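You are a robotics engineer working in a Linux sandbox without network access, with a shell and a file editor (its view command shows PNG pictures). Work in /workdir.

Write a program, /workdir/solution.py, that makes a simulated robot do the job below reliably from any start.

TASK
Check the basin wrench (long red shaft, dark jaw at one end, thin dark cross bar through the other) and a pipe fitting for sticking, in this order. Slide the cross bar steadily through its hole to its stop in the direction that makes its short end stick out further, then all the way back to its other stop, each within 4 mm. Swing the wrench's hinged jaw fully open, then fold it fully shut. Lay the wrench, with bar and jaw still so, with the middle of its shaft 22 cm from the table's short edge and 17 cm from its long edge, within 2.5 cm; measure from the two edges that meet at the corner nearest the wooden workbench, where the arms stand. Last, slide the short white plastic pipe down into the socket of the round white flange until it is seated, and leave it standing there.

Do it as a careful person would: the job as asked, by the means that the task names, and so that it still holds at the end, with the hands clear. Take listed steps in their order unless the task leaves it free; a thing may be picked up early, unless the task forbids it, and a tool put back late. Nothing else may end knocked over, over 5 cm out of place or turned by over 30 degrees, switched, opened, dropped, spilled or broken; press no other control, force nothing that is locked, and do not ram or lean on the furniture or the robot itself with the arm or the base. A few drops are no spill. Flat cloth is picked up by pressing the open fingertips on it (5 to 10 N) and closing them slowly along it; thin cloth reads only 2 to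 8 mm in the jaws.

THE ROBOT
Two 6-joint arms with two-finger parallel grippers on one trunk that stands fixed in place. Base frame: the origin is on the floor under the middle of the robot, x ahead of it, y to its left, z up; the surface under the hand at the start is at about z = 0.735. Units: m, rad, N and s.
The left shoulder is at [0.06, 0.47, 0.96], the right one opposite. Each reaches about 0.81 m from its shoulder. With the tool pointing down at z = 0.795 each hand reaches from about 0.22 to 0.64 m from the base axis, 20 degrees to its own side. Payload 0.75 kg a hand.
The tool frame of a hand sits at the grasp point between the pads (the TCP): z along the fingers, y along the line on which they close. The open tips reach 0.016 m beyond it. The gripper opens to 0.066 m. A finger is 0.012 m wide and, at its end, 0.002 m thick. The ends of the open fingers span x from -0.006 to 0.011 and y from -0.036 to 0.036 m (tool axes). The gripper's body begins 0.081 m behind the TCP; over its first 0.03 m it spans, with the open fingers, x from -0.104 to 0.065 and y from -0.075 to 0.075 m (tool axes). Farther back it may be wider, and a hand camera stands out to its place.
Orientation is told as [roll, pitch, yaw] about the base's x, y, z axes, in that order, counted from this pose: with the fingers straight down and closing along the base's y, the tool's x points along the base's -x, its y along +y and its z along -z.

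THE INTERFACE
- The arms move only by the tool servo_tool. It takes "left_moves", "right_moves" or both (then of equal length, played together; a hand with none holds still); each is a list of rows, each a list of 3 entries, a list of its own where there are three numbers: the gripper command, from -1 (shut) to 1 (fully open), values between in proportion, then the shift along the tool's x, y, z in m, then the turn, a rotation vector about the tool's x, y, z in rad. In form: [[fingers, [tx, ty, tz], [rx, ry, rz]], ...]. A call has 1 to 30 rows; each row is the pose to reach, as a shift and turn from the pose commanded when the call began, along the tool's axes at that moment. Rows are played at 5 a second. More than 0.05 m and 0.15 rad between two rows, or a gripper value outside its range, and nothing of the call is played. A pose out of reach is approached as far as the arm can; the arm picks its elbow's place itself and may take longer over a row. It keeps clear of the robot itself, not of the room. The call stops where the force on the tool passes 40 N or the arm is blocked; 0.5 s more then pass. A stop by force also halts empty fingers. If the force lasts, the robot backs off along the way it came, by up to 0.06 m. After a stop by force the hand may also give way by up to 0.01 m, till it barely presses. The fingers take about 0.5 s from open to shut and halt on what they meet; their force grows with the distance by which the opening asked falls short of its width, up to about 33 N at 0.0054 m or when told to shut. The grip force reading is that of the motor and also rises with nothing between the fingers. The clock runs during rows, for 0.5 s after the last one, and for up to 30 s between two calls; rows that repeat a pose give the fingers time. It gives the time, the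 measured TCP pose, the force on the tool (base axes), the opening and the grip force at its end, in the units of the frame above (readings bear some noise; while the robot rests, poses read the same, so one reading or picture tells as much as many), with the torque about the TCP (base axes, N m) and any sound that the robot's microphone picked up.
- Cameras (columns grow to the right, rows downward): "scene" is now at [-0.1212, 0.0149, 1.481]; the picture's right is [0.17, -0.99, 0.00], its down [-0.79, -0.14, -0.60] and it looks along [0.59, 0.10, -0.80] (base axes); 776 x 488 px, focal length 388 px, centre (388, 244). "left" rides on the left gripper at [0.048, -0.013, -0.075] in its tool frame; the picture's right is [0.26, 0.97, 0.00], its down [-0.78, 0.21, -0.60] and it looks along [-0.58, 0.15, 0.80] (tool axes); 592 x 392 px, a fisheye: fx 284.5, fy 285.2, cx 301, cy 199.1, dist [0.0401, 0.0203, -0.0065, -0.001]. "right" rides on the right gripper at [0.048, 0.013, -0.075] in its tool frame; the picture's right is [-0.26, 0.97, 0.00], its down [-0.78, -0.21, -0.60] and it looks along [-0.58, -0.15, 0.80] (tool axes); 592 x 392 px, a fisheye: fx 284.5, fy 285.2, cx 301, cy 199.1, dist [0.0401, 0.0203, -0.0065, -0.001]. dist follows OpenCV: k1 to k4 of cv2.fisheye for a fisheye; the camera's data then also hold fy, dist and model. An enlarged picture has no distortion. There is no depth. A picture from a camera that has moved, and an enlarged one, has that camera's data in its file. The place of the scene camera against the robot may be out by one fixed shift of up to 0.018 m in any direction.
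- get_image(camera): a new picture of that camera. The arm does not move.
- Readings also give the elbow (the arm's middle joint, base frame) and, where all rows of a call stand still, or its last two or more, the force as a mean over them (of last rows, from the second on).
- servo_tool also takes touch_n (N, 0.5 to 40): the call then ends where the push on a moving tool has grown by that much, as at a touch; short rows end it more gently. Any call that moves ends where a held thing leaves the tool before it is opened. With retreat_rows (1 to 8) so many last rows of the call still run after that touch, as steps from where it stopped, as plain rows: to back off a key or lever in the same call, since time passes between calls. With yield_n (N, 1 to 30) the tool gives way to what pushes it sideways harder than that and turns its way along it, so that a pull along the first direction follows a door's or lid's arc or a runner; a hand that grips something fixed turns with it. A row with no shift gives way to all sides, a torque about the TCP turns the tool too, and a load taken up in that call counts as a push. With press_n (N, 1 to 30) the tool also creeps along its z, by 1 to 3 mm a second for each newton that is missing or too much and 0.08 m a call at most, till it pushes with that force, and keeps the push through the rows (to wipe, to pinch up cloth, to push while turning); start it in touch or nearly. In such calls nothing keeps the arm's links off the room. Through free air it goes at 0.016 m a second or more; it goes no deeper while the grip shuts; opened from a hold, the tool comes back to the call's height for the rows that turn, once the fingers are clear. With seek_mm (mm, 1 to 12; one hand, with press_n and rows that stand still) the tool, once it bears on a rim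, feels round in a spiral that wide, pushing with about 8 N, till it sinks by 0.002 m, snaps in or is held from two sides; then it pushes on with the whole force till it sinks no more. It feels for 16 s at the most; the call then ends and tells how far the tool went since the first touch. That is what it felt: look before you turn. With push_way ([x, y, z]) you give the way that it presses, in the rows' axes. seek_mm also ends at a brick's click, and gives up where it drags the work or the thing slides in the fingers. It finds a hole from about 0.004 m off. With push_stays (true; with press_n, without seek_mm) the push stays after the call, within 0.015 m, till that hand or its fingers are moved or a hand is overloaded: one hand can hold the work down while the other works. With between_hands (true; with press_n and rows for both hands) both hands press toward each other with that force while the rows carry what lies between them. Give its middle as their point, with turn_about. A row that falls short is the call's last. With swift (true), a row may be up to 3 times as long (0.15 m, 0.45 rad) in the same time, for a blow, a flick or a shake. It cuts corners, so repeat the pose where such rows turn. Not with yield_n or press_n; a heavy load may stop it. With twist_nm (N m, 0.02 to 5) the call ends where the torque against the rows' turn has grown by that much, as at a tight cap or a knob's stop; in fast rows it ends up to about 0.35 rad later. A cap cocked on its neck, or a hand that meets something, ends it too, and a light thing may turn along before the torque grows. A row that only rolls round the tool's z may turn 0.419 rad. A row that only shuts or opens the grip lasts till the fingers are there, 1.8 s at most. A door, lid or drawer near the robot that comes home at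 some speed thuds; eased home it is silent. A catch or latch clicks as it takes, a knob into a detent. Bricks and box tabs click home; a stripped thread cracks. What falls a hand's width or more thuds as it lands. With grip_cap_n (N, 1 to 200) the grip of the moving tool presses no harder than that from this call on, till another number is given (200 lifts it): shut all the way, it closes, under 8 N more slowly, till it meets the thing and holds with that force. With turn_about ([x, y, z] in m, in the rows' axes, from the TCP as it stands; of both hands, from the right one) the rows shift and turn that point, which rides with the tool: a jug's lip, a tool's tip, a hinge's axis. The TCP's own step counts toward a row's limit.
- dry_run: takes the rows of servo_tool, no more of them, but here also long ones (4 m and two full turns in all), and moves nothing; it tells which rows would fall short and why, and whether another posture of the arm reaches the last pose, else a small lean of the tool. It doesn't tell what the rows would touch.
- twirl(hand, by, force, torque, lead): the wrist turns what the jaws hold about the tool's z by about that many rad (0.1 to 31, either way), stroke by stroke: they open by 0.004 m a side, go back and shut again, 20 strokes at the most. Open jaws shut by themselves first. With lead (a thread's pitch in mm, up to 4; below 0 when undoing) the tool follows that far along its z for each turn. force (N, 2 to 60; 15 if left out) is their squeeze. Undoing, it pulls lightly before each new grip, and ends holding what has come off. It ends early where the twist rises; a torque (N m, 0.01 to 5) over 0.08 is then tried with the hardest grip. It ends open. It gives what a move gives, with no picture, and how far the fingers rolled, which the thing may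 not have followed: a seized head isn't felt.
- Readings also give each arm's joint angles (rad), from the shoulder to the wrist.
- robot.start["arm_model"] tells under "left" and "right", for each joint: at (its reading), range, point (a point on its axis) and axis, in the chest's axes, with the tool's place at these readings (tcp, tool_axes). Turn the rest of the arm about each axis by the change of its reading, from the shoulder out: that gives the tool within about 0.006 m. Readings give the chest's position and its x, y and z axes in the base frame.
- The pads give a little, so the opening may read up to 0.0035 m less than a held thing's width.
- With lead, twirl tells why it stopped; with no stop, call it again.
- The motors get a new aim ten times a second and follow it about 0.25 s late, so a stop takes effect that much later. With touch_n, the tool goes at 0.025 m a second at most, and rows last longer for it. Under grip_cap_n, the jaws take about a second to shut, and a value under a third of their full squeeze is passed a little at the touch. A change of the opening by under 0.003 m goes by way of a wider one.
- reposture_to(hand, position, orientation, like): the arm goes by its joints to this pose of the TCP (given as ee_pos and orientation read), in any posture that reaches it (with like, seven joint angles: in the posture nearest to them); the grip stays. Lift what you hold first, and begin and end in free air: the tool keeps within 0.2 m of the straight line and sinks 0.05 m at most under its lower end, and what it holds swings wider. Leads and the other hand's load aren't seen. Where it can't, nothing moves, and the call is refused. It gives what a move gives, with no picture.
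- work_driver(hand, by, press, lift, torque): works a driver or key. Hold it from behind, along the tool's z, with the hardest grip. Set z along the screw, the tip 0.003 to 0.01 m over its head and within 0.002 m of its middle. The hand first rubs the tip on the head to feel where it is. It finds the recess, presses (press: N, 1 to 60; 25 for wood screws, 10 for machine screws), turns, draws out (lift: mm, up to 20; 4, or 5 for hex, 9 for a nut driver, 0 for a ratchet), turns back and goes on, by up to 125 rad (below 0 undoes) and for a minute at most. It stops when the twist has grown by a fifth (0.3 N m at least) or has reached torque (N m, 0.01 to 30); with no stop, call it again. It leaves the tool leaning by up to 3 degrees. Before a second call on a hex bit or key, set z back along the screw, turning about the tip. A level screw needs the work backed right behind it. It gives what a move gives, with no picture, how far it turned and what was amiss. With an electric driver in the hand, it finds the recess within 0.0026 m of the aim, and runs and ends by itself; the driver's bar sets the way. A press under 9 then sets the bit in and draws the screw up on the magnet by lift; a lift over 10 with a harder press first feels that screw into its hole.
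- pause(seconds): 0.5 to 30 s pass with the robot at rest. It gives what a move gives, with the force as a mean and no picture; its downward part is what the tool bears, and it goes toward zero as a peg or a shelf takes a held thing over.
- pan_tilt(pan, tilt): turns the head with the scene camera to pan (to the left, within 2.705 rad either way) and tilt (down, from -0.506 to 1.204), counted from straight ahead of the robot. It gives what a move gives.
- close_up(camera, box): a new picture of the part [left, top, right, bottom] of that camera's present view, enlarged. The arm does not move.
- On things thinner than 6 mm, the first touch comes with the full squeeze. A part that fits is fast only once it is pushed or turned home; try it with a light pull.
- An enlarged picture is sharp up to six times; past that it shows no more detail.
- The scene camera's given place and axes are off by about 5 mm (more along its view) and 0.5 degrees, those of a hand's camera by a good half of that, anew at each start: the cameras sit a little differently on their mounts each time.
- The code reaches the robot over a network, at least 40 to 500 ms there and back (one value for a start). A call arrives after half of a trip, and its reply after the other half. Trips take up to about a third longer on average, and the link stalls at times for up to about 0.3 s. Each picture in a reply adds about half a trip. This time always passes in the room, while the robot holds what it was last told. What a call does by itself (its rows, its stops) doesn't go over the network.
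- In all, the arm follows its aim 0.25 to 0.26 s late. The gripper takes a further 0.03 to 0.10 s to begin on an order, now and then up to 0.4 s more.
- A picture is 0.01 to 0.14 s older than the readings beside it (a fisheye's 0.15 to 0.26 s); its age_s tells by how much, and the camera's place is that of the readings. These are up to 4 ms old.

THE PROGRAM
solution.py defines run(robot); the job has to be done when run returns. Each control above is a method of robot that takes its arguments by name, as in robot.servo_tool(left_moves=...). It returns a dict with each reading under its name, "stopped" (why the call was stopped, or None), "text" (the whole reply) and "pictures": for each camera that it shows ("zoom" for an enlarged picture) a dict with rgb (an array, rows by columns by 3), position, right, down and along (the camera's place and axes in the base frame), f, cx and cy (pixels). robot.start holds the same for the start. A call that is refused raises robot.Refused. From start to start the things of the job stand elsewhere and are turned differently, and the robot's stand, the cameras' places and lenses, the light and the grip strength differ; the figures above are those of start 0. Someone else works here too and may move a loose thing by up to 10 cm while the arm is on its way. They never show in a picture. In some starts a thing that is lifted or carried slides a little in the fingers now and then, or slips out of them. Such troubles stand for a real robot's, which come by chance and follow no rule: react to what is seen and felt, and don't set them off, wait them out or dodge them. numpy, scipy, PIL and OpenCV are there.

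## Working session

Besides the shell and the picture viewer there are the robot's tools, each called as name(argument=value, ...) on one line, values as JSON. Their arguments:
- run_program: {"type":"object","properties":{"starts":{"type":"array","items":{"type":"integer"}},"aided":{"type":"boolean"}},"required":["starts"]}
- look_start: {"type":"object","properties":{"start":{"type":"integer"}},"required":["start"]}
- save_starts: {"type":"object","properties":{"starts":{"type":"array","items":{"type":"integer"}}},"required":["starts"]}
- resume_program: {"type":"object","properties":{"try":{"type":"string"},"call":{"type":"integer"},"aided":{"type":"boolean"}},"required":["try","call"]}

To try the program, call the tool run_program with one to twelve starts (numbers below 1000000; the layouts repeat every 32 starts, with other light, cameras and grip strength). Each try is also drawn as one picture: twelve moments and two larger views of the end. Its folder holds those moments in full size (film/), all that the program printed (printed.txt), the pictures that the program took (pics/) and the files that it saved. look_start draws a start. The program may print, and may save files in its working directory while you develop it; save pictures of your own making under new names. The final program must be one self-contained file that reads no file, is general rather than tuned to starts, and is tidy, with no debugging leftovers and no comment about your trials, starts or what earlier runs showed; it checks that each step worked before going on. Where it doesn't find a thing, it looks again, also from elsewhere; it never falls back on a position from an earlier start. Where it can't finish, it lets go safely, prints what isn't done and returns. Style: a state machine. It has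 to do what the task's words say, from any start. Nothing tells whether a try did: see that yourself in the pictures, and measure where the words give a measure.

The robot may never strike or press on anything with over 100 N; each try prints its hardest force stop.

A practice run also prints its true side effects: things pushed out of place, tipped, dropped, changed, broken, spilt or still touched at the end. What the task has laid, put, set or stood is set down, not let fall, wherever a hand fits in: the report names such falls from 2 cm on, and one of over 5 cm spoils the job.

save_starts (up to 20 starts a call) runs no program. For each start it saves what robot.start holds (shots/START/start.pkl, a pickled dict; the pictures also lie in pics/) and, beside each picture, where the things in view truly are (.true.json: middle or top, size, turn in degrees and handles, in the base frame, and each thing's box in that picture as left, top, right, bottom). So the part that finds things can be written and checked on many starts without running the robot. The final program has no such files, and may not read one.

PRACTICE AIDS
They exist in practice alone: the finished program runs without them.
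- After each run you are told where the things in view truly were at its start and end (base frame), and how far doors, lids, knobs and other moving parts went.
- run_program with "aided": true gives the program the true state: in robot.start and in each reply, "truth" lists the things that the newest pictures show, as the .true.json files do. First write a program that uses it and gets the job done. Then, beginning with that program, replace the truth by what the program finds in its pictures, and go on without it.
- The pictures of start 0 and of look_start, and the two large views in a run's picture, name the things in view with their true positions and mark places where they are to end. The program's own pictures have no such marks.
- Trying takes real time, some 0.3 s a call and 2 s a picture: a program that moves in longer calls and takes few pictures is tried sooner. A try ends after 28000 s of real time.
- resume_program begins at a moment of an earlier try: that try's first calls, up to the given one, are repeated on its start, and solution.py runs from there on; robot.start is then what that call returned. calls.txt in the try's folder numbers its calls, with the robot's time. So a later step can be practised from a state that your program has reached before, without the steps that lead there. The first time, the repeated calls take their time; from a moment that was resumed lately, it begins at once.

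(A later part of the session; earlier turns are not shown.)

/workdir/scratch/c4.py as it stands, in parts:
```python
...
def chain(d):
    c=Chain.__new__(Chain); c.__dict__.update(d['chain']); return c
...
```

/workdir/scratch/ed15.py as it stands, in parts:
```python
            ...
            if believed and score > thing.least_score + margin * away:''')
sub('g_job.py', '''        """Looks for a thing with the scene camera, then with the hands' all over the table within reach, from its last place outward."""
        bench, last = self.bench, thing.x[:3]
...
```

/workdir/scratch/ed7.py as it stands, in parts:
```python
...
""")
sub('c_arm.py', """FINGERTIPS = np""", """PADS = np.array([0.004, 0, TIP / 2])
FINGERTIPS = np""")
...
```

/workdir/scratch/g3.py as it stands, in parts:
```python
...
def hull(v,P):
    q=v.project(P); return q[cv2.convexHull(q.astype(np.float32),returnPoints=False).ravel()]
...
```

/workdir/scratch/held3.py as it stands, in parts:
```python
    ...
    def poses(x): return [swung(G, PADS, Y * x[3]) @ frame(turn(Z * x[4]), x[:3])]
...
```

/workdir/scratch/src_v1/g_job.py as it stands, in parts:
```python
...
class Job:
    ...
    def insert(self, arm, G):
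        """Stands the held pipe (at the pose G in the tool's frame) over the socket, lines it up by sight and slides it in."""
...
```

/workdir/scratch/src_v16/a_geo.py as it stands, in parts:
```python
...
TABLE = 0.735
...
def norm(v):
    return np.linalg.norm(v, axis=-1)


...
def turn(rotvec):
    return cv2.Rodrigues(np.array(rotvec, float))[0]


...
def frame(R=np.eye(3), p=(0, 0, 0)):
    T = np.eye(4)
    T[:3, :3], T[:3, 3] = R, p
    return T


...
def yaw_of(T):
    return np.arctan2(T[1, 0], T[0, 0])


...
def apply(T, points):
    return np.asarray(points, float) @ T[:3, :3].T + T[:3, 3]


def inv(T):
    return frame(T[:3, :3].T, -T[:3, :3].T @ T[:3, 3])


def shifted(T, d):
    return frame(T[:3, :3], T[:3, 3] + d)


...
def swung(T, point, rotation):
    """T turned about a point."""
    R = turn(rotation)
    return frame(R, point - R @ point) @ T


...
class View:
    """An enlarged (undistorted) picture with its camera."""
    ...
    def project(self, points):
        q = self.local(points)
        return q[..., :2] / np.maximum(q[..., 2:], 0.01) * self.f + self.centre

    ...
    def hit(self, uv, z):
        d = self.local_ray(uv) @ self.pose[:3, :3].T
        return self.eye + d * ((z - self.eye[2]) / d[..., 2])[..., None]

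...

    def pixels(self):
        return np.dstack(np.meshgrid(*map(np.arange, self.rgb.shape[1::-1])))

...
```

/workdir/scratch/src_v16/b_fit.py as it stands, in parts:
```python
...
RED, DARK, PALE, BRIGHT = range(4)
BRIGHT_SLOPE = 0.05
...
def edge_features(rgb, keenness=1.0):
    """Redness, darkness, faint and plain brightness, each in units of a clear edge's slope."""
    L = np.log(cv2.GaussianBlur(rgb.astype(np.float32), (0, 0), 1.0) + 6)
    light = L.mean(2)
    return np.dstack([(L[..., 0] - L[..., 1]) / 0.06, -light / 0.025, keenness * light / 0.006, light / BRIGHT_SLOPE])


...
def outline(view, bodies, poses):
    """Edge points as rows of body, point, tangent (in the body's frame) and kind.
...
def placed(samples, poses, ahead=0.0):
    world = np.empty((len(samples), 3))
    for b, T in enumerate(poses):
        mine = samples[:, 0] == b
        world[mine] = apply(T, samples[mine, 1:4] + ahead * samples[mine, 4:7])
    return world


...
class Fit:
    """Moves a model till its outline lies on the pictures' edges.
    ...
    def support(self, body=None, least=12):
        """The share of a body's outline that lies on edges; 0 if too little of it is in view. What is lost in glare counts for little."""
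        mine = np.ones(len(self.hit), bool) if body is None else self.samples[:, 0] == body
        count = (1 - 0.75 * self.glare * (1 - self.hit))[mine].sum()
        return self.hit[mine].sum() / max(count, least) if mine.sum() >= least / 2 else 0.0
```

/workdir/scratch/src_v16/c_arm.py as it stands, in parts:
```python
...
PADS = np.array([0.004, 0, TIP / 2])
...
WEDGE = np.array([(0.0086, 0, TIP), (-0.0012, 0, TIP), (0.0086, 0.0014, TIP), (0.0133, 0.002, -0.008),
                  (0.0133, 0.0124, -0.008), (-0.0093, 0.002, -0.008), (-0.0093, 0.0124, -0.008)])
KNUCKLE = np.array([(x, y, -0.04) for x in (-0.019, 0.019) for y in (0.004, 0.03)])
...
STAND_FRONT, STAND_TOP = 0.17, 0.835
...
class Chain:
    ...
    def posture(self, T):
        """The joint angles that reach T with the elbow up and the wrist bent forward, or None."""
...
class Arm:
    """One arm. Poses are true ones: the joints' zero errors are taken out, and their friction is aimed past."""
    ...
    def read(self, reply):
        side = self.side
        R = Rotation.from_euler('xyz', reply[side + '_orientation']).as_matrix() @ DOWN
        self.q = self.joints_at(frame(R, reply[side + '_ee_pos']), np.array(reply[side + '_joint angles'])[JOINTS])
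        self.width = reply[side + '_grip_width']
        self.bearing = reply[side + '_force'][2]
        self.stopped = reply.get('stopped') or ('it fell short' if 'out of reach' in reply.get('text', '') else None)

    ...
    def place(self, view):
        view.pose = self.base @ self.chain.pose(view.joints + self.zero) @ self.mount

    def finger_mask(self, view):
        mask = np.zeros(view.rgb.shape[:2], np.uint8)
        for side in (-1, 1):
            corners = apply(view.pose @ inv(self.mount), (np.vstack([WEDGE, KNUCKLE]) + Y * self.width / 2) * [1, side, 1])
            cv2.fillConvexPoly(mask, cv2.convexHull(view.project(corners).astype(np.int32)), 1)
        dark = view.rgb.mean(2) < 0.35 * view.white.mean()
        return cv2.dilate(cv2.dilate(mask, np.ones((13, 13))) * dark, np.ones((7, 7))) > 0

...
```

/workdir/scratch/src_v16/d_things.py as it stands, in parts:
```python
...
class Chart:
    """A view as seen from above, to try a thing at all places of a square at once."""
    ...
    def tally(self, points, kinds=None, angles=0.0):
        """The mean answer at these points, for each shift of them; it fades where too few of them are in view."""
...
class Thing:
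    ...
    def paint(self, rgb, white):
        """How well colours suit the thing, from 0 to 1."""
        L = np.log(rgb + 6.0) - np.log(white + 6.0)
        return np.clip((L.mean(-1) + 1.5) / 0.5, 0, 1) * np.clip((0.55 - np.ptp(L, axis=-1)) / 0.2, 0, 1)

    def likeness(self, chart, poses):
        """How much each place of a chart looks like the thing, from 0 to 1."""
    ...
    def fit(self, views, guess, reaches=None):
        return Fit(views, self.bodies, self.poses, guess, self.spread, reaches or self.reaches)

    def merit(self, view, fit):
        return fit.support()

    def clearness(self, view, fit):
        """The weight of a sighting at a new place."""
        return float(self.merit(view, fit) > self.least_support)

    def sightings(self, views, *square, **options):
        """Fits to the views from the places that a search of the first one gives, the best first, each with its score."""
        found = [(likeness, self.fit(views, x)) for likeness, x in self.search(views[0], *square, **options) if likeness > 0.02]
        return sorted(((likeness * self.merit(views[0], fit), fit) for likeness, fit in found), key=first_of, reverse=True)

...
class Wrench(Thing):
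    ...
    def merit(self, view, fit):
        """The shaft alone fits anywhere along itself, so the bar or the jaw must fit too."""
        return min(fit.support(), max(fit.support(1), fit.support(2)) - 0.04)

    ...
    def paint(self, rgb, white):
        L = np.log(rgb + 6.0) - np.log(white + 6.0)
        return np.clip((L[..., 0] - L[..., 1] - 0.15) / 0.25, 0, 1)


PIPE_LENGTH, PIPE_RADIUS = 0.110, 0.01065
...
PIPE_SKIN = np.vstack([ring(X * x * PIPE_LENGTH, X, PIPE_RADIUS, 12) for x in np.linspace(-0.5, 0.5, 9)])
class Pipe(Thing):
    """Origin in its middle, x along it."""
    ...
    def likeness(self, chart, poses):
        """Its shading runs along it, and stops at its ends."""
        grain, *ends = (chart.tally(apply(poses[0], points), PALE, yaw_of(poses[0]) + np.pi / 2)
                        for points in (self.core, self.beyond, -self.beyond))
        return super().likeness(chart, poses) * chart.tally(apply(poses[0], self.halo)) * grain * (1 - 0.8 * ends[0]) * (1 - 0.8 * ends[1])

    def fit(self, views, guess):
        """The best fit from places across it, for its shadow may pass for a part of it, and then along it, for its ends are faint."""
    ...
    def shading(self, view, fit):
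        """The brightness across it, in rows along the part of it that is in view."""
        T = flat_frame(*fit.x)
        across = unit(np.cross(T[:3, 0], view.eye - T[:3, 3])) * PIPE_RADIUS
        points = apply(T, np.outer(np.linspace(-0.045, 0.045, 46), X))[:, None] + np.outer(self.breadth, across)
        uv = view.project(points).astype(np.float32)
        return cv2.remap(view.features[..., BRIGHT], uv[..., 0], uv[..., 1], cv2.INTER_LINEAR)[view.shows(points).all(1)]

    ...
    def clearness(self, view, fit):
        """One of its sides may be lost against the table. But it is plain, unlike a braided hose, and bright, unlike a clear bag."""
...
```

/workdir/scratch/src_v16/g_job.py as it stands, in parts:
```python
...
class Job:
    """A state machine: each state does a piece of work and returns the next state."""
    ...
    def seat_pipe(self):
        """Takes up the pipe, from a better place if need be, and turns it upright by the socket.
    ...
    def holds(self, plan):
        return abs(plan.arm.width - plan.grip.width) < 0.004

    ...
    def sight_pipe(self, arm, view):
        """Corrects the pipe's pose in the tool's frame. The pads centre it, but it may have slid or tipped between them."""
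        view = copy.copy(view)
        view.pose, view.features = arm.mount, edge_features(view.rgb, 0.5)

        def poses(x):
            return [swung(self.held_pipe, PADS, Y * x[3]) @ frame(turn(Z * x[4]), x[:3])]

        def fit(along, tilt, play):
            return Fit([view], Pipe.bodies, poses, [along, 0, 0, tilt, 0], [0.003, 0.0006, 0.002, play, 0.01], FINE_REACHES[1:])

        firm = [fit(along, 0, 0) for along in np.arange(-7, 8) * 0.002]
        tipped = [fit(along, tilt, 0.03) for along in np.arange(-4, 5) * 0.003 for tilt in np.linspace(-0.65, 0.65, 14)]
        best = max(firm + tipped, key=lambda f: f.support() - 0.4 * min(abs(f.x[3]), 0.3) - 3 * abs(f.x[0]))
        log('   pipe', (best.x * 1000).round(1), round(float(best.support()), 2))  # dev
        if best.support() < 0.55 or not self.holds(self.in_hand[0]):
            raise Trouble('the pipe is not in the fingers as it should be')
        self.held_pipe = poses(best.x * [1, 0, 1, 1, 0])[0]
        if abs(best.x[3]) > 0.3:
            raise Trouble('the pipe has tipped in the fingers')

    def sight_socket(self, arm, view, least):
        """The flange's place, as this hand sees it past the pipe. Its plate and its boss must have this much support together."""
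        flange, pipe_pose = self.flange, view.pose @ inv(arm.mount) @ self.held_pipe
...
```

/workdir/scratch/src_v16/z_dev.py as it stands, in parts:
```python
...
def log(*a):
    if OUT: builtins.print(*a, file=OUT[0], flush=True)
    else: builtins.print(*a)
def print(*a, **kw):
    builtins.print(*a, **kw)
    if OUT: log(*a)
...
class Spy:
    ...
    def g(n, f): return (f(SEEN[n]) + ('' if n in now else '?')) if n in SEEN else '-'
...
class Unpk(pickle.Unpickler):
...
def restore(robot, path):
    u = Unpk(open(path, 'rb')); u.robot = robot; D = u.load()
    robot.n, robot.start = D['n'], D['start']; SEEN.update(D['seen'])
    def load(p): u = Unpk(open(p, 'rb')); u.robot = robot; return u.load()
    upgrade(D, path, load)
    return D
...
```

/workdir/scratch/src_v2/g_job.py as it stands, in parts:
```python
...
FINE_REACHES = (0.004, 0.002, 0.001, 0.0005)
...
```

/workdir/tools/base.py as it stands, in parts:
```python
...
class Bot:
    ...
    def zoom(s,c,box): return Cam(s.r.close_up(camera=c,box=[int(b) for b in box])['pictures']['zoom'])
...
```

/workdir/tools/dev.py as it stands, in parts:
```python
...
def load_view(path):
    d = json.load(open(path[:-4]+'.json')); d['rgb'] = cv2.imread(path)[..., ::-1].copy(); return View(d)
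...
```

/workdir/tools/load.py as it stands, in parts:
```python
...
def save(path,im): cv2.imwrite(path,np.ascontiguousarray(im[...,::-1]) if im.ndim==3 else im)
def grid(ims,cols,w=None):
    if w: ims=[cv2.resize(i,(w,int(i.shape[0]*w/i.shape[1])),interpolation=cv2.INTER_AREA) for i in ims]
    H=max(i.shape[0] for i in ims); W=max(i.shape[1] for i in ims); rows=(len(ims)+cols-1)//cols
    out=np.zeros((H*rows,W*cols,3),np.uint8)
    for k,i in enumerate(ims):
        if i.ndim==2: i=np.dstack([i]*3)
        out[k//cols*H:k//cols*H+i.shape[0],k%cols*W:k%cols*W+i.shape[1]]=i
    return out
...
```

View /workdir/scratch/s556d.png

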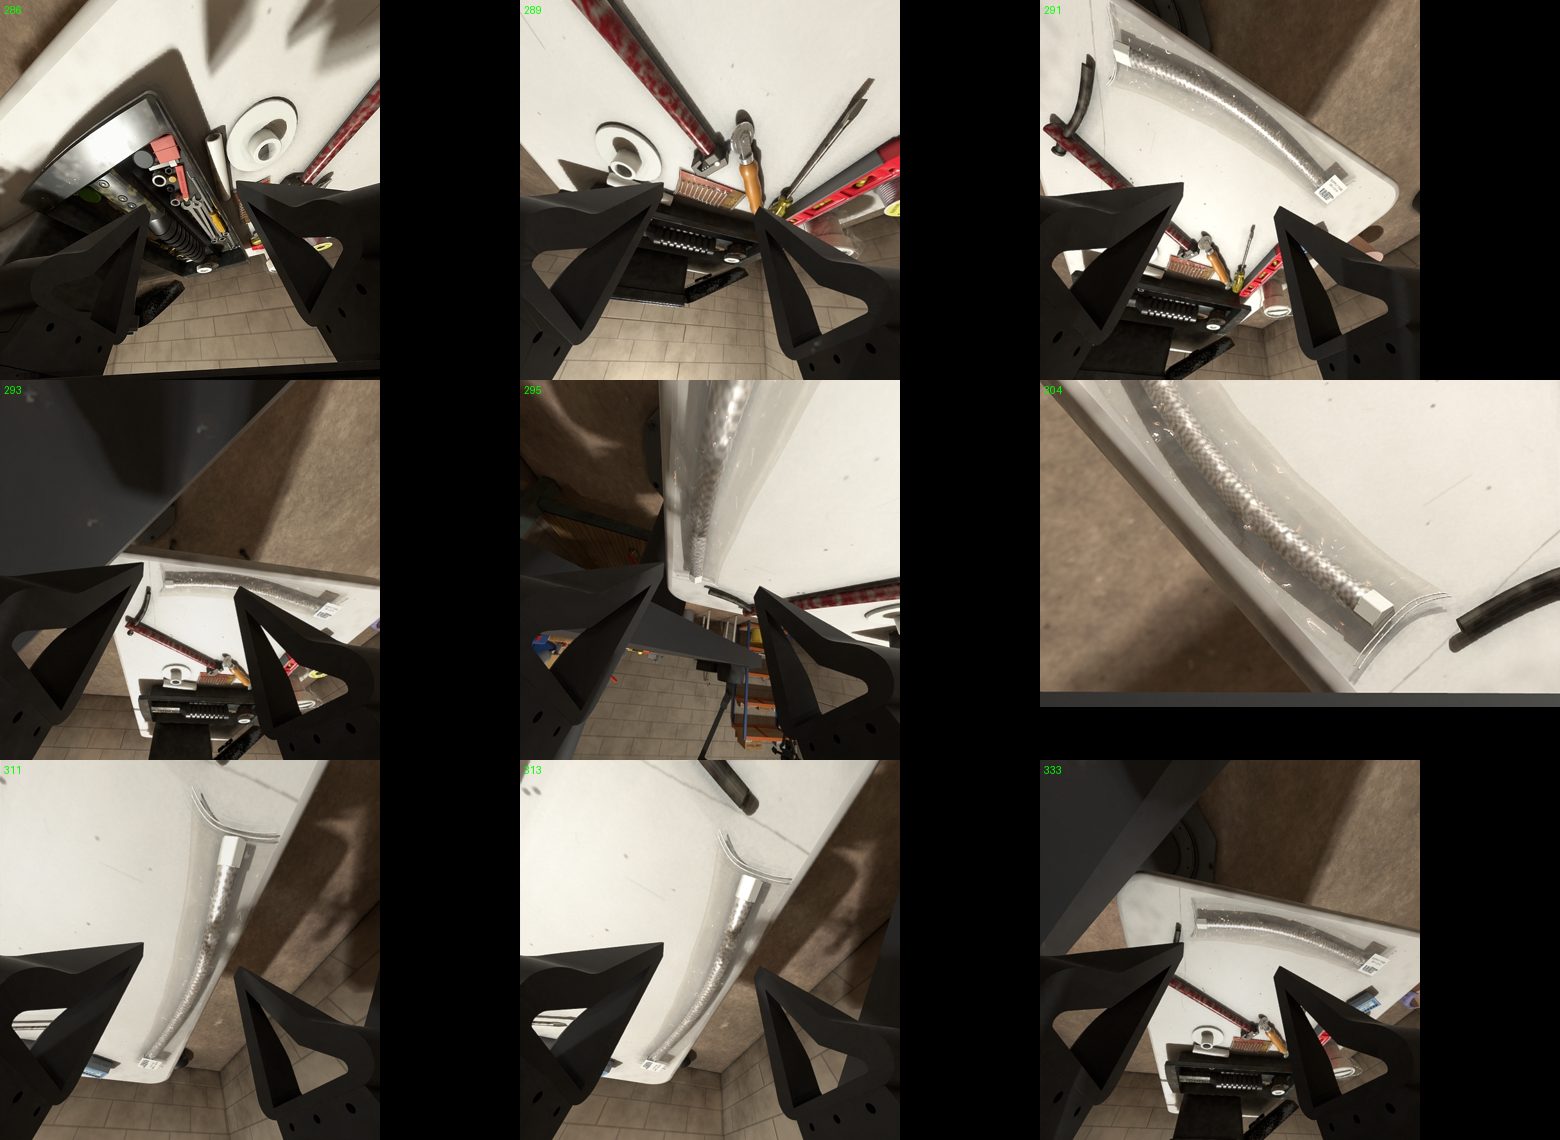

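```bash
cd /workdir; ls runs/095_start556/*.pkl | tr '\n' ' '; cat > scratch/lost1.py <<'E'
import sys; sys.path.insert(0,'tools')
exec(open('tools/dev.py').read())
class Fake: pass
rb = Fake()
D = restore(rb, sorted(glob.glob('runs/095_start556/ck_*seat_pipe.pkl'))[0])
job = D['job']; bench = job.bench; pipe = job.pipe
def view(n):
    v = load_view(f'runs/094_start556/pics/{n}_zoom.png')
    if v.told[2,3] > 1.3:
        v.pose = shifted(v.told, Z*bench.lift); v.blind = v.hit(v.pixels(), STAND_TOP)[..., 0] < STAND_FRONT + 0.005
    else:
        best=None
        for arm in job.arms:
            T = v.told @ inv(arm.told_mount); q = arm.chain.posture(T)
            d = np.abs((v.rgb.max(2)<90)[arm.blind].mean()-1)
            if q is not None and (best is None or d<best[0]): best=(d,arm,q)
        _,arm,q=best; v.joints=q; arm.place(v); v.blind=arm.blind
    return v
true = np.array([0.567,-0.09,TABLE+PIPE_RADIUS,np.radians(38)])
def parts(v, x):
    ch = Chart(v, pipe, x, 0.004); P = pipe.poses(x)
    samples = outline(v, pipe.bodies, P); samples = samples[::1 + len(samples) // 130]
    points = placed(samples, P); along = v.hit(v.project(placed(samples, P, 0.001)), points[:, 2]) - points
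    e = ch.tally(points, samples[:, 7].astype(int), np.arctan2(along[:, 0], -along[:, 1]))
    g,*ends = (ch.tally(apply(P[0], p), PALE, yaw_of(P[0]) + np.pi / 2) for p in (pipe.core, pipe.beyond, -pipe.beyond))
    L = pipe.likeness(ch,P); i = np.unravel_index(L.argmax(), L.shape)
    return 'like %.2f edges %.2f core %.2f halo %.2f grain %.2f ends %.2f %.2f' % (L[i], e[i], ch.tally(apply(P[0], pipe.core))[i], ch.tally(apply(P[0], pipe.halo))[i], g[i], ends[0][i], ends[1][i])
def speck(v,f):
    light = pipe.shading(v,f)
    if len(light)<2: return ''
    return 'rows %d speckle %.2f dim %.2f' % (len(light), np.median(np.diff(light, axis=0).std(1)), np.log(v.white + 6).mean() / BRIGHT_SLOPE - np.median(light.max(1)))
if __name__ == '__main__':
  for n in (266, 265, 277, 280, 282, 286, 293, 333):
    v = view(n); f = pipe.fit([v], true)
    print(n, 'true', (f.x-true).round(3), round(f.support(),2), round(pipe.merit(v,f),2), round(pipe.clearness(v,f),2), parts(v,f.x), speck(v,f))
  for n in (266, 291, 293, 333, 295, 311, 313):
    v = view(n)
    for s,f in pipe.sightings([v], np.array([0.30,0.2,0]), 0.14, allowed=bench.on_table)[:2]:
        print(n, 'false', f.x.round(3), round(s,2), round(f.support(),2), round(pipe.clearness(v,f),2), parts(v,f.x), speck(v,f))
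E
python3 scratch/lost1.py
```

```text
runs/095_start556/ck_050_survey.pkl runs/095_start556/ck_056_slide_bar_out.pkl runs/095_start556/ck_073_slide_bar_back.pkl runs/095_start556/ck_090_swing_jaw.pkl runs/095_start556/ck_109_survey.pkl runs/095_start556/ck_116_lay_wrench.pkl runs/095_start556/ck_133_survey.pkl runs/095_start556/ck_140_lay_wrench.pkl runs/095_start556/ck_164_survey.pkl runs/095_start556/ck_172_check_wrench.pkl runs/095_start556/ck_172_seat_pipe.pkl runs/095_start556/ck_196_seat_pipe.pkl runs/095_start556/ck_213_survey.pkl runs/095_start556/ck_221_seat_pipe.pkl runs/095_start556/ck_234_find_socket.pkl runs/095_start556/ck_236_enter_socket.pkl runs/095_start556/ck_245_push_home.pkl runs/095_start556/ck_254_check_all.pkl runs/095_start556/log.pkl 266 true [-0.003  0.012  0.    -0.01 ] 0.67 0.17 0.0 like 0.12 edges 0.56 core 1.00 halo 0.50 grain 0.78 ends 0.41 0.26 rows 46 speckle 0.31 dim 1.03
265 true [-0.001  0.012  0.    -0.018] 0.46 0.04 0.0 like 0.13 edges 0.63 core 1.00 halo 0.48 grain 0.84 ends 0.47 0.18 rows 46 speckle 0.32 dim 0.28
277 true [0.004 0.02  0.    0.021] 0.69 0.69 0.66 like 0.09 edges 0.52 core 0.98 halo 0.48 grain 0.84 ends 0.52 0.22 rows 46 speckle 0.40 dim 0.55
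280 true [ 0.014 -0.011  0.     0.078] 0.89 0.89 0.74 like 0.06 edges 0.48 core 0.76 halo 0.41 grain 0.87 ends 0.25 0.31 rows 46 speckle 0.36 dim 0.34
282 true [ 0.007  0.002  0.    -0.202] 0.84 0.84 0.21 like 0.11 edges 0.42 core 1.00 halo 0.61 grain 0.57 ends 0.00 0.28 rows 13 speckle 0.39 dim -0.60
286 true [0.002 0.016 0.    0.03 ] 0.69 0.69 0.61 like 0.09 edges 0.60 core 0.89 halo 0.48 grain 0.89 ends 0.47 0.39 rows 46 speckle 0.48 dim 0.16
293 true [0.008 0.01  0.    0.   ] 1.0 1.0 0.59 like 0.07 edges 0.39 core 1.00 halo 0.88 grain 0.59 ends 0.34 0.62 rows 46 speckle 0.34 dim 1.42
333 true [ 0.028 -0.005  0.     0.067] 0.94 0.94 0.77 like 0.07 edges 0.56 core 0.77 halo 0.49 grain 0.83 ends 0.38 0.34 rows 46 speckle 0.34 dim 0.38
266 false [0.427 0.32  0.746 0.592] 0.17 0.79 0.24 like 0.20 edges 0.51 core 1.00 halo 0.99 grain 0.92 ends 0.18 0.63 rows 46 speckle 0.72 dim 4.25
266 false [0.283 0.194 0.746 0.898] 0.16 0.76 0.21 like 0.17 edges 0.55 core 1.00 halo 0.95 grain 0.77 ends 0.70 0.05 rows 46 speckle 0.79 dim 11.03
291 false [0.411 0.309 0.746 0.612] 0.22 0.72 0.48 like 0.23 edges 0.67 core 1.00 halo 0.93 grain 0.91 ends 0.27 0.63 rows 46 speckle 0.62 dim -0.44
291 false [0.407 0.307 0.746 0.617] 0.19 0.74 0.43 like 0.18 edges 0.66 core 1.00 halo 0.92 grain 0.91 ends 0.54 0.56 rows 46 speckle 0.68 dim -0.47
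293 false [0.318 0.196 0.746 0.821] 0.36 0.81 0.9 like 0.38 edges 0.65 core 1.00 halo 1.00 grain 0.65 ends 0.00 0.12 rows 46 speckle 0.13 dim 1.05
293 false [0.314 0.191 0.746 0.825] 0.3 0.75 0.9 like 0.43 edges 0.65 core 1.00 halo 1.00 grain 0.69 ends 0.00 0.05 rows 46 speckle 0.13 dim 1.03
333 false [0.284 0.197 0.746 0.92 ] 0.21 0.72 0.35 like 0.21 edges 0.71 core 1.00 halo 0.94 grain 0.67 ends 0.59 0.10 rows 46 speckle 0.52 dim 5.03
333 false [0.307 0.178 0.746 0.903] 0.21 0.65 0.84 like 0.25 edges 0.63 core 1.00 halo 1.00 grain 0.83 ends 0.62 0.06 rows 46 speckle 0.33 dim -0.76
295 false [0.295 0.073 0.746 2.004] 0.19 0.6 0.15 like 0.15 edges 0.35 core 0.84 halo 0.85 grain 0.84 ends 0.20 0.00 rows 31 speckle 0.75 dim 3.29
295 false [0.3   0.074 0.746 2.116] 0.17 0.59 0.16 like 0.16 edges 0.30 core 0.93 halo 0.81 grain 0.87 ends 0.14 0.00 rows 27 speckle 0.66 dim 2.77
311 false [0.433 0.317 0.746 0.592] 0.21 0.74 0.54 like 0.16 edges 0.41 core 1.00 halo 1.00 grain 0.89 ends 0.22 0.57 rows 46 speckle 0.30 dim 5.01
311 false [0.315 0.188 0.746 0.839] 0.2 0.63 0.68 like 0.22 edges 0.63 core 1.00 halo 1.00 grain 0.79 ends 0.66 0.08 rows 46 speckle 0.14 dim 3.36
313 false [0.308 0.182 0.746 0.939] 0.21 0.64 0.68 like 0.31 edges 0.58 core 1.00 halo 1.00 grain 0.82 ends 0.31 0.17 rows 46 speckle 0.14 dim 4.02
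313 false [0.308 0.179 0.746 0.845] 0.18 0.66 0.68 like 0.26 edges 0.61 core 1.00 halo 1.00 grain 0.77 ends 0.51 0.07 rows 46 speckle 0.13 dim 3.32
```

```bash
cd /workdir; cat > scratch/lost2.py <<'E'
__name__='x'
exec(open('scratch/lost1.py').read())
ims=[]
def L(v): return np.log(cv2.GaussianBlur(v.rgb,(0,0),1.5) + 6.0) - np.log(v.white + 6.0)
a = view('065')
for n in ('138','225','266'):
    b = view(n); print(a.f, b.f, a.white, b.white, norm(a.told[:3,2]-b.told[:3,2]))
    d = np.abs(L(a)-L(b)).max(2)
    ims += [b.rgb, np.clip(d*1000,0,255).astype(np.uint8)]
save('scratch/lost2.png', grid(ims,2,700))
E
python3 scratch/lost2.py
```

```text
1000.8 1000.8 [253. 248. 239.] [252. 248. 239.] 0.0
1000.8 1000.8 [253. 248. 239.] [252. 248. 238.] 0.0
1000.8 1000.8 [253. 248. 239.] [252. 248. 238.] 0.0
```

View /workdir/scratch/lost2.png

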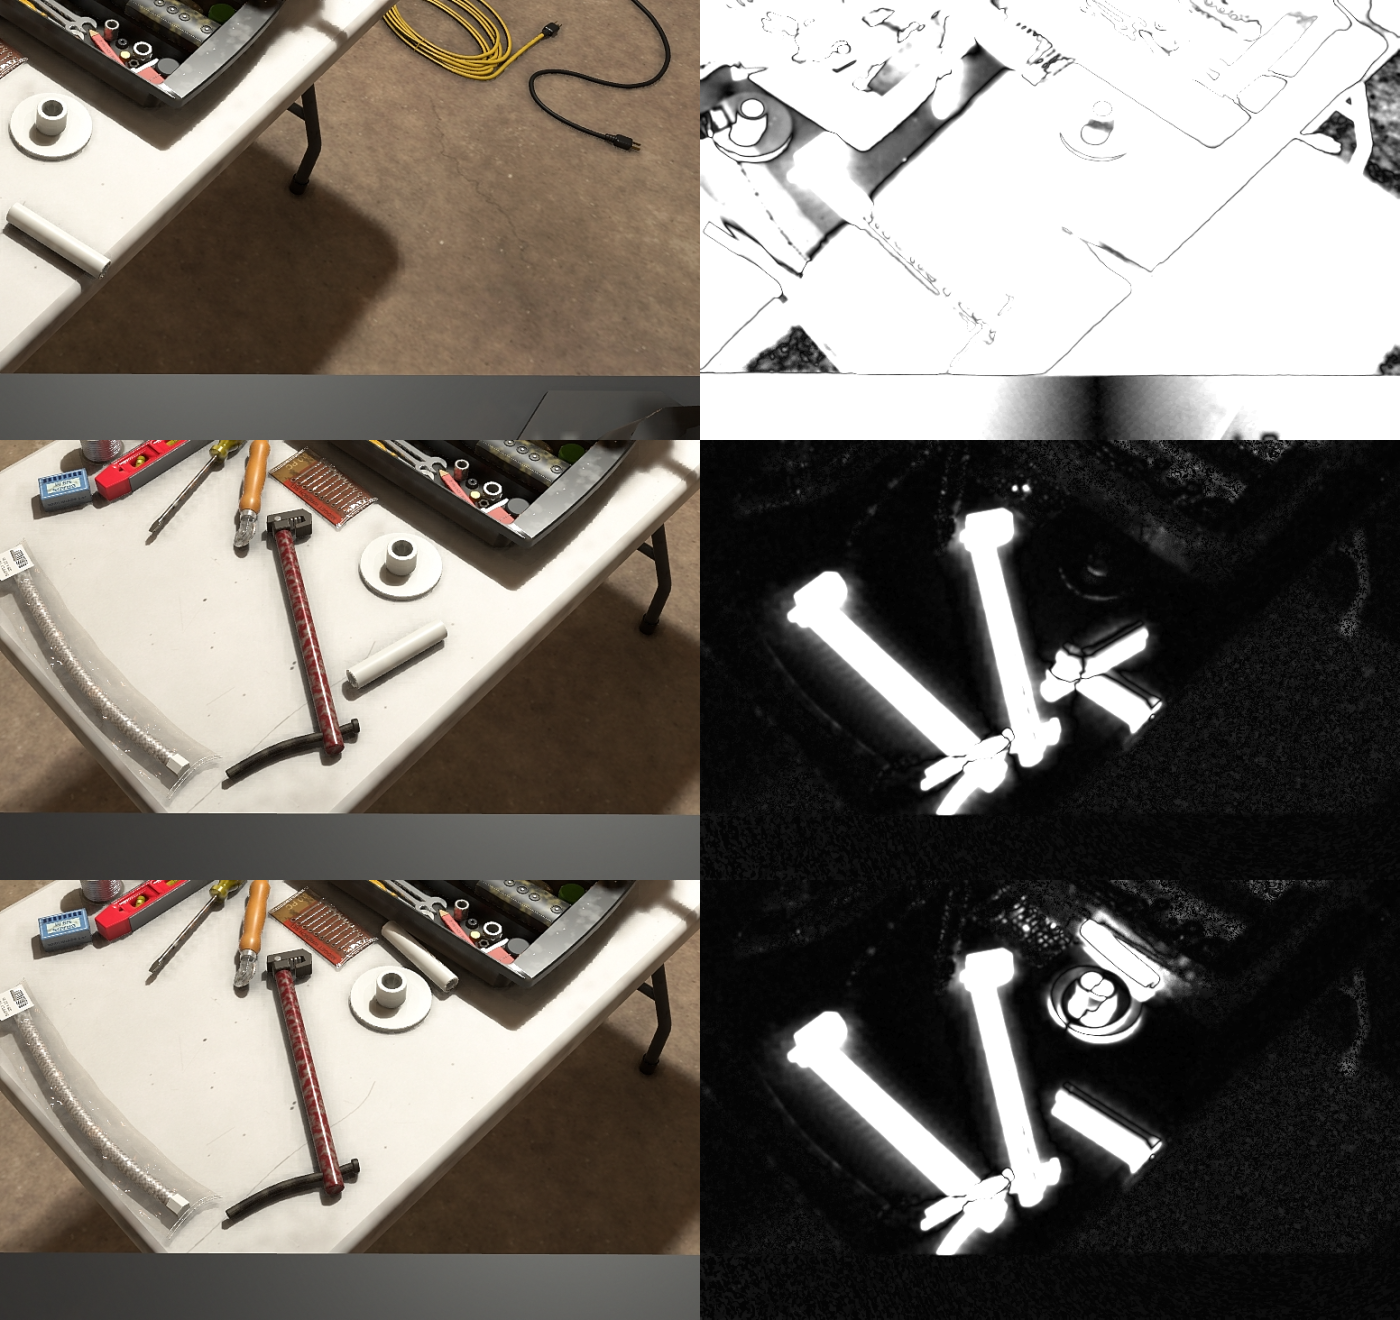

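```bash
cd /workdir; cat > scratch/ed17.py <<'E'
import sys; sys.path.insert(0,'tools'); from ed import *
sub('g_job.py', '''        view.pose, view.features = arm.mount, edge_features(view.rgb, 0.5)

        def poses(x):
            return [swung(self.held_pipe, PADS, Y * x[3]) @ frame(turn(Z * x[4]), x[:3])]

        def fit(along, tilt, play):
            return Fit([view], Pipe.bodies, poses, [along, 0, 0, tilt, 0], [0.003, 0.0006, 0.002, play, 0.01], FINE_REACHES[1:])

        firm = [fit(along, 0, 0) for along in np.arange(-7, 8) * 0.002]
        tipped = [fit(along, tilt, 0.03) for along in np.arange(-4, 5) * 0.003 for tilt in np.linspace(-0.65, 0.65, 14)]
        best = max(firm + tipped, key=lambda f: f.support() - 0.4 * min(abs(f.x[3]), 0.3) - 3 * abs(f.x[0]))
        log('   pipe', (best.x * 1000).round(1), round(float(best.support()), 2))  # dev
        if best.support() < 0.55 or not self.holds(self.in_hand[0]):
''', '''        view.pose, view.features = arm.mount, edge_features(view.rgb, 0.5)
        pale = self.pipe.paint(cv2.blur(view.rgb, (3, 3)), view.white)

        def poses(x):
            return [swung(self.held_pipe, PADS, Y * x[3]) @ frame(turn(Z * x[4]), x[:3])]

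        def fits(alongs, depths, tilts, play):
            """Rank, merit and fit from each start. Clutter gives edges anywhere, so the outline must also be filled with white."""
            for along, depth, tilt in itertools.product(alongs, depths, tilts):
                fit = Fit([view], Pipe.bodies, poses, [along, 0, depth, tilt, 0], [0.003, 0.0006, 0.002, play, 0.01], FINE_REACHES[1:])
                merit = fit.support() * min(1.0, cv2.mean(pale, view.hull(apply(poses(fit.x)[0], PIPE_SKIN)) * ~view.blind)[0] / 0.85)
                yield merit - 0.4 * min(abs(fit.x[3]), 0.3) - 3 * abs(fit.x[0]), merit, fit

        found = [*fits(np.arange(-7, 8) * 0.002, [0], [0], 0), *fits(np.arange(-4, 5) * 0.003, [0], np.linspace(-0.65, 0.65, 14), 0.03)]
        if max(map(first_of, found)) < 0.75:
            found += fits(np.arange(-2, 8) * 0.004, (-0.002, -0.006), np.arange(16) * 0.1, 0.03)
        _, merit, best = max(found, key=first_of)
        log('   pipe', (best.x * 1000).round(1), round(float(merit), 2))  # dev
        if merit < 0.55 or not self.holds(self.in_hand[0]):
''')
sub('a_geo.py', '''    def pixels(self):
''', '''    def hull(self, points):
        """The pixels that a convex body with these corners covers."""
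        return cv2.fillConvexPoly(np.zeros(self.rgb.shape[:2], np.uint8), cv2.convexHull(self.project(points).astype(np.int32)), 1)

    def pixels(self):
''')
sub('c_arm.py', '''        mask = np.zeros(view.rgb.shape[:2], np.uint8)
        for side in (-1, 1):
            corners = apply(view.pose @ inv(self.mount), (np.vstack([WEDGE, KNUCKLE]) + Y * self.width / 2) * [1, side, 1])
            cv2.fillConvexPoly(mask, cv2.convexHull(view.project(corners).astype(np.int32)), 1)
''', '''        corners = np.vstack([WEDGE, KNUCKLE]) + Y * self.width / 2
        mask = np.max([view.hull(apply(view.pose @ inv(self.mount), corners * [1, side, 1])) for side in (-1, 1)], 0)
''')
E
python3 scratch/ed17.py
cat > scratch/held4.py <<'E'
import sys; sys.path.insert(0,'tools')
exec(open('tools/dev.py').read())
import time, io, contextlib
from multiprocessing import Pool
R = pickle.load(open('scratch/held.pkl','rb'))
def one(r):
    view = View.__new__(View); view.__dict__.update(r['views'][0])
    job = Job.__new__(Job); job.pipe = Pipe(); job.held_pipe = r['G']; job.in_hand=[None]; job.holds=lambda p: True
    arm = Arm.__new__(Arm); arm.mount = r['mount']; arm.width=0.0195
    views=[view]
    if not r['run'].startswith('bad'):
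        nxt = [p for p in sorted(glob.glob(os.path.dirname(view.path)+'/*zoom.png')) if p>view.path][:1]
        if nxt:
            v = load_view(nxt[0])
            if abs(v.f-view.f)<1: v.pose=view.pose; v.blind=arm.finger_mask(v); views.append(v)
    s = io.StringIO(); t=time.time()
    with contextlib.redirect_stdout(s):
        for v in views:
            try: job.sight_pipe(arm, v)
            except Trouble as e: print('T', str(e)[9:20])
    return r['run'], ' '.join(s.getvalue().split()), round(time.time()-t,1)
with Pool(2) as p:
    for o in p.imap(one, R): print(*o)
E
python3 scratch/held4.py > scratch/held4.txt; cat scratch/held4.txt | sed 's/pipe//g; s/_start/ /'
```

```text
070 436  [ -3.5 1.1 -0.6 656. -11.5] 0.88 T has tipped 1.4
070 436  [ 0.9 0.5 1. 0. 10.1] 0.97  [ 0.1 0.2 -0.3 0. 2.2] 0.92 2.5
071 436  [ 0. -0.1 0.1 0. -14.5] 0.98  [ -0.6 -0.2 0.7 0. -14.2] 0.87 2.5
072 440  [ 0.1 -0.1 1.1 -6.2 -6. ] 0.74  [-0. 0.3 -0.2 9. 3. ] 0.76 5.1
072 441  [ -2.1 -0.5 1.5 5. -12.7] 0.98  [ 0.4 0.4 -1.2 21.5 2.8] 0.97 2.4
072 442  [ 1.1 -0.3 -0.1 0. 0.8] 0.97  [ 0.1 -0.3 -0.1 0. 2.4] 0.89 2.4
072 443  [ 0.6 0.5 0.6 8.5 -4.7] 0.96  [ 0.7 -0.8 -1.3 26.8 -23. ] 0.91 2.7
072 444  [-1.1 0. 0.3 21.1 -1.6] 0.91  [ 0.3 0.7 -0.5 0. 9.1] 0.91 2.5
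072 445  [-0.2 -0.2 0.9 8.9 -1.2] 0.96  [ 0.1 -0.4 -0.2 0. -3.6] 0.86 2.7
072 446  [ -0.4 -0.3 1.1 9.6 -14.6] 0.94  [ 0.3 -0.5 -0.4 0. -13. ] 0.93 2.5
072 447  [-2.2 -0.1 1. 12.2 4.8] 0.98  [ 0.2 0.3 -0.3 3. 10.3] 0.88 2.7
072 448  [ 1. 0.2 1.3 0. -3.6] 0.96  [-0. 0.5 0. 0. 3.3] 0.94 2.6
072 449  [-2.1 -0.2 -0.2 16.2 -2.9] 0.98  [ 0.6 0.9 -1.6 25.4 14.5] 0.93 2.6
072 450  [ -1.7 -0.4 -0.3 13.3 -10.1] 0.96  [ 0.4 -0.7 -0.4 0. -12.4] 0.84 2.4
072 451  [-3.2 0.2 1. 5.7 15.6] 0.96  [ 0.2 -0.1 -0.1 0. 7.7] 0.89 2.4
076 124  [ -0.2 -0.7 -0.2 0. -37.3] 0.77  [-0.6 0.5 0.1 20.6 -1. ] 0.84 2.4
076 216  [-0.1 0.5 0.9 -3.7 5.4] 0.9  [ 0.3 0.2 -0.3 0. 1.2] 0.84 2.6
076 227  [ 1.2 -0.1 1.1 472.9 0.2] 0.91 T has tipped 1.2
076 227  [ 0.5 -0.1 1.1 2. 0.8] 0.91  [-0.1 -0.3 0. 0. -3.1] 0.88 2.8
076 257  [-0.2 -0.5 0.6 0. -9.2] 0.98  [ 0.4 0.8 -1.6 33.1 12.5] 0.95 2.8
076 310  [-2.5 -0.1 0.7 4.8 14.7] 0.89  [ 0.1 0.2 -0.3 0. 17.9] 0.89 2.7
076 357  [-1.8 0. 1. 12. 6.5] 0.98  [ 0.8 -0.8 -1.8 26.1 -7.8] 0.9 2.5
076 420  [ -0.6 -0.3 -0.8 29.1 -12.5] 0.98  [ 0.8 0.8 -1.7 27. 4.8] 0.96 2.5
076 430  [-1.6 -0.3 -0.3 9.1 1.4] 0.97  [ 0.4 -0.7 -0.6 0. -2.1] 0.88 2.4
076 438  [-0.7 0.1 0.6 10.5 -0.4] 0.96  [ 0.5 1.2 -1.3 17.1 18.8] 0.9 2.2
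076 445  [ 2.4 0.1 -0.1 9.8 7.2] 0.96  [ 1.1 -1.3 -1.8 23.3 -15. ] 0.9 2.3
076 461  [ 0.6 -0.1 0.9 0. -10.8] 0.85  [ 0. -0.2 -0.1 0. -11.5] 0.84 2.4
076 80  [ 3.1 0.4 1.2 290.2 4.6] 0.9  [ 0.4 -0.4 -0.5 0. -8.7] 0.89 2.4
081 461  [ 0.6 -0.1 0.8 9.1 -9.6] 0.91  [ 0.6 -0.9 -1.1 16.7 -20.5] 0.88 2.3
082 461  [-2.2 0.2 -1.1 6.5 9. ] 0.96  [ 0.7 -0.8 -1.4 21.5 -7.5] 0.89 2.5
083 461  [-1.3 0.2 -0.5 14.1 7.9] 0.94  [ 0.7 -0.7 -1.3 18. -7.9] 0.87 2.3
084 464  [-3.2 0.2 -0.2 0. 0.9] 0.98  [ 0.5 -0.3 -0.8 7.4 -4.3] 0.91 2.4
084 466  [-1.4 0.4 0.6 6. -8.2] 0.96  [ 0.2 0.2 -0.6 7.5 -9.7] 0.91 2.3
084 467  [-1.2 -0.3 1.9 0. 5.4] 0.98  [ 0.3 0.4 -1.3 26.3 15.6] 0.96 2.3
084 468  [ 2.4 -0.6 0.4 20.5 -40.7] 0.9  [ -0.3 0.5 0.6 -27.3 -5. ] 0.84 2.2
084 469  [-3.1 -0.3 1.1 0. 2.4] 0.98  [ 1. -0.6 -2.6 0.6 -4.8] 0.93 2.3
084 470  [-0.8 0.3 1.5 4.3 -8.2] 0.95  [ -0.1 -0.2 0.4 -22. -12.9] 0.93 2.5
084 471  [ 0.8 -0.3 -2.3 12.1 -17.3] 0.91  [ 0.4 -0.7 -0.6 0. -20. ] 0.86 2.5
084 472  [-0.1 -0.1 0.3 0. 4. ] 0.96  [ 0.7 -1.4 -1.6 24.6 -16.8] 0.88 2.5
084 473  [-0.1 0.1 0.7 0. 21.2] 0.97  [ 0. -0.2 -0.1 0. 15.2] 0.87 2.4
084 474  [ 1.4 -0.5 1.8 8.9 -13.3] 0.98  [ 0.6 0.8 -1.6 28.1 10.8] 0.95 2.3
084 475  [-2.4 0.7 -1.4 14.4 23.6] 0.95  [ 0.6 -0.8 -1.2 21.4 -4.8] 0.9 2.3
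085 357  [-0.5 0.1 -0.4 14. 7. ] 0.97  [ 0.8 -1. -2.2 5.9 -9.6] 0.9 2.4
085 451  [-2.4 0.3 1.2 0. 11.3] 0.96  [ 0.1 0.2 0.1 -1.6 7. ] 0.9 2.5
085 465  [ 0.9 -0.4 0.5 5.4 -2.2] 0.93  [ 0.7 -1.3 -1.3 21.6 -15.4] 0.91 2.5
085 476  [-0.9 0.2 1. 0. -9.9] 0.92  [ 0.3 1. -0.6 0. 5.8] 0.88 2.4
085 477  [ -0.8 -0.1 1.6 10.9 -12.8] 0.85  [ -0.5 0.6 1.7 -35.2 -1.7] 0.87 2.4
085 478  [-2.2 0.2 1.1 7. 4.3] 0.94  [ 0.2 0. -0.2 0. 1. ] 0.9 2.5
085 479  [-2.7 0.4 0.7 0. 16.4] 0.98  [-0.1 0.4 0.5 -8.7 12.6] 0.82 2.6
085 480  [ 0.4 0.1 0.7 40.9 2.2] 0.99  [ 0.5 0.8 -1. 16.1 12.1] 0.95 2.4
085 481  [ -1.7 -0.2 1. 0. -16.9] 0.91  [ 0.6 0.8 -2.2 34.1 5.7] 0.84 2.6
085 482  [ 0. -0.4 -4.7 30.6 0.5] 0.96  [ 0.4 -0.7 -0.4 0. -2.3] 0.88 2.4
085 483  [ -1. -0.1 -4.8 -29.9 -2.4] 0.96  [ 0.5 -0.4 -0.9 12.1 -8. ] 0.85 2.5
085 484  [ 1.1 0.3 0.7 23.5 -2.4] 0.94  [ 0.1 0.5 -0.2 0. 1.4] 0.91 2.2
087 497  [ 0.5 -0.3 0.5 -57. -14.4] 0.94  [ 0.7 -0.7 -1.1 10.1 -18.2] 0.84 2.4
087 498  [ 1. -0.2 1. 7.6 -1.2] 0.97  [ 0.2 -0.2 -0.5 5. -1.5] 0.92 2.2
087 499  [-1.6 0.1 1.8 0. 9.6] 0.98  [ 0.6 1.1 -1.6 28. 22.6] 0.95 2.2
087 500  [-0.8 -0.1 0.8 0. 1.7] 0.95  [ 0.3 -0.9 -0.9 17.8 -12.7] 0.9 2.4
087 501  [-0.3 -0.2 1.6 0. -3.9] 0.98  [ 0.5 0.7 -1.8 32.1 13.7] 0.96 2.2
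087 502  [ 1.4 0. 2.7 60.6 -1.2] 0.94  [ 0.5 1.2 -1. 10.8 18.3] 0.93 2.3
087 503  [-1.2 -0.3 -1. 25.6 1.2] 0.94  [ 0.6 -1.3 -1. 15.7 -12.8] 0.87 2.2
087 504  [ 0.5 0.5 -0.4 0. -7.7] 0.92  [ 1.2 -0.2 -2.3 37.3 -12.5] 0.87 2.1
087 505  [ -1. -0. 0.8 4.2 -18.5] 0.97  [ 0.5 0.8 -1.1 17.6 -3.9] 0.97 2.1
087 506  [ 0.7 -0.1 -1. 7.8 3. ] 0.92  [ 0.7 -1.3 -1.5 23. -14.5] 0.86 2.2
087 507  [ 3.4 -0.2 0.4 0. -8. ] 0.96  [ 0.6 -1.5 -1.3 33.1 -25.5] 0.9 2.2
087 508  [-0.7 0.1 1.6 17.7 2.5] 0.98  [ 0.4 0.7 -0.7 6. 13.6] 0.96 2.2
088 509  [ 0.8 -0.3 0.5 4.9 3.8] 0.98  [ 0.4 -0.8 -0.5 0. -4.2] 0.9 2.1
088 510  [-0.2 0. 1.1 11.4 -5.9] 0.96  [ 0.2 -0.2 -0.3 1.3 -7.4] 0.9 2.3
088 511  [-0.9 -0. 1.1 0. 20.4] 0.98  [ 0. -0.2 0.1 0. 12.1] 0.88 2.3
088 512  [ -0.4 -0.4 1.4 1.7 -13.1] 0.99  [ 0.5 0.3 -1.5 25. 1.2] 0.94 2.3
088 513  [ -0.8 0.2 -3.2 161.6 -5.9] 0.94  [ 1.4 0.2 0.1 0. -3.3] 0.92 2.2
088 514  [ 0.9 0.6 0.4 -13.4 -16. ] 0.85  [ 0.1 0.3 -0.8 14.2 -13. ] 0.85 2.4
088 514  [ 0.1 0.3 -0.8 14.2 -13. ] 0.85  [ -0.9 0.8 2. -36.6 -8. ] 0.89 2.2
088 515  [-1.6 0.5 1. 0. 0.7] 0.96  [ 0. 0.4 -0.2 4.3 -3.2] 0.92 2.4
088 516  [ -0.9 0.1 0.4 31.6 -10.9] 0.99  [ 0.5 0.7 -1.2 20.5 -1. ] 0.94 2.1
088 517  [ 1.5 -0.2 0.7 12.3 -1.4] 0.98  [ 0.6 -0.8 -1. 10.6 -9.8] 0.93 2.2
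088 518  [-2.6 0.4 -1.3 9.5 -4.5] 0.89  [ 0.3 -0. -0.5 2.6 -11.9] 0.88 2.2
088 519  [ 0.2 0.3 1.2 18.2 19.8] 0.96  [ 0.3 -0.4 -0.4 0. 5.2] 0.91 2.2
088 520  [ 1.6 0.1 1.8 88.7 1.6] 0.9  [ 0.4 -0.4 -1.6 36.2 -5.9] 0.88 2.2
090 523  [0.3 0.6 0.2 0. 6.7] 0.97  [ 0.7 -0.7 -1.6 26.2 -16.6] 0.92 2.2
092 220  [ 0. 0. 0.6 33.4 -15.3] 0.88  [ -0.1 0.3 0.3 -21. -4.3] 0.86 2.1
092 241  [-0.1 -0.2 -1.3 9.9 1.2] 0.96  [ 0.6 -0.7 -0.6 0. -2.4] 0.89 2.0
092 435  [ -0. -0.5 0.1 0. -18.6] 0.99  [ 0.6 0.4 -1.5 32.5 -2.7] 0.93 2.1
092 523  [ 2.3 -0.2 -0.7 9.9 -33.1] 0.93  [ 0.3 -0.2 -0.6 0. -25.1] 0.87 2.0
092 533  [ 0.4 0. -1.3 8.8 1.9] 0.97  [ 0.6 -1.1 -1.2 17.3 -14.6] 0.86 2.2
092 534  [-0.7 -0.1 -1.3 57.3 -1.4] 0.95  [ 1. 1.8 -1.4 20.3 29.6] 0.91 2.1
092 535  [-1.2 -0.1 -1.7 12.2 -1.3] 0.99  [ 0.6 0.6 -0.7 10.1 8. ] 0.84 2.2
092 536  [-3.6 -0.2 -0.3 -5.8 6. ] 0.93  [ 0.1 -0.3 -0.1 0. 2.6] 0.81 2.1
092 537  [ -0.3 -0.1 1.4 0. -17.9] 0.99  [ 0.1 0. -0.1 0. -14.5] 0.96 2.2
092 538  [-1.2 -0.2 1.6 8.8 3.4] 0.98  [ 0.9 1. -3.9 0. 22.4] 0.97 2.1
092 539  [ 1.1 -0.2 -0.2 10.7 -14.1] 0.98  [ 0.4 -0.7 -0.3 0. -18.2] 0.92 2.0
092 540  [-0.4 -0.4 1.9 0. -7.5] 0.97  [ 0.3 0.5 -0.3 0. 7.4] 0.94 2.0
095 545  [-0.7 -0.1 0.8 18.2 -5.2] 0.97  [ 0.5 0.6 -1.3 18.4 8.7] 0.91 2.2
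095 556  [ 1.1 0.3 1.6 8.9 10.1] 0.97  [ 0.3 -0.8 -1. 13.9 -9.1] 0.94 2.1
bad247  [ 20.9 0.2 -4.7 876.6 -11. ] 0.92 T has tipped 3.5
bad256  [ 22.1 -0.2 -4.1 879.3 -3.6] 0.83 T has tipped 3.2
```

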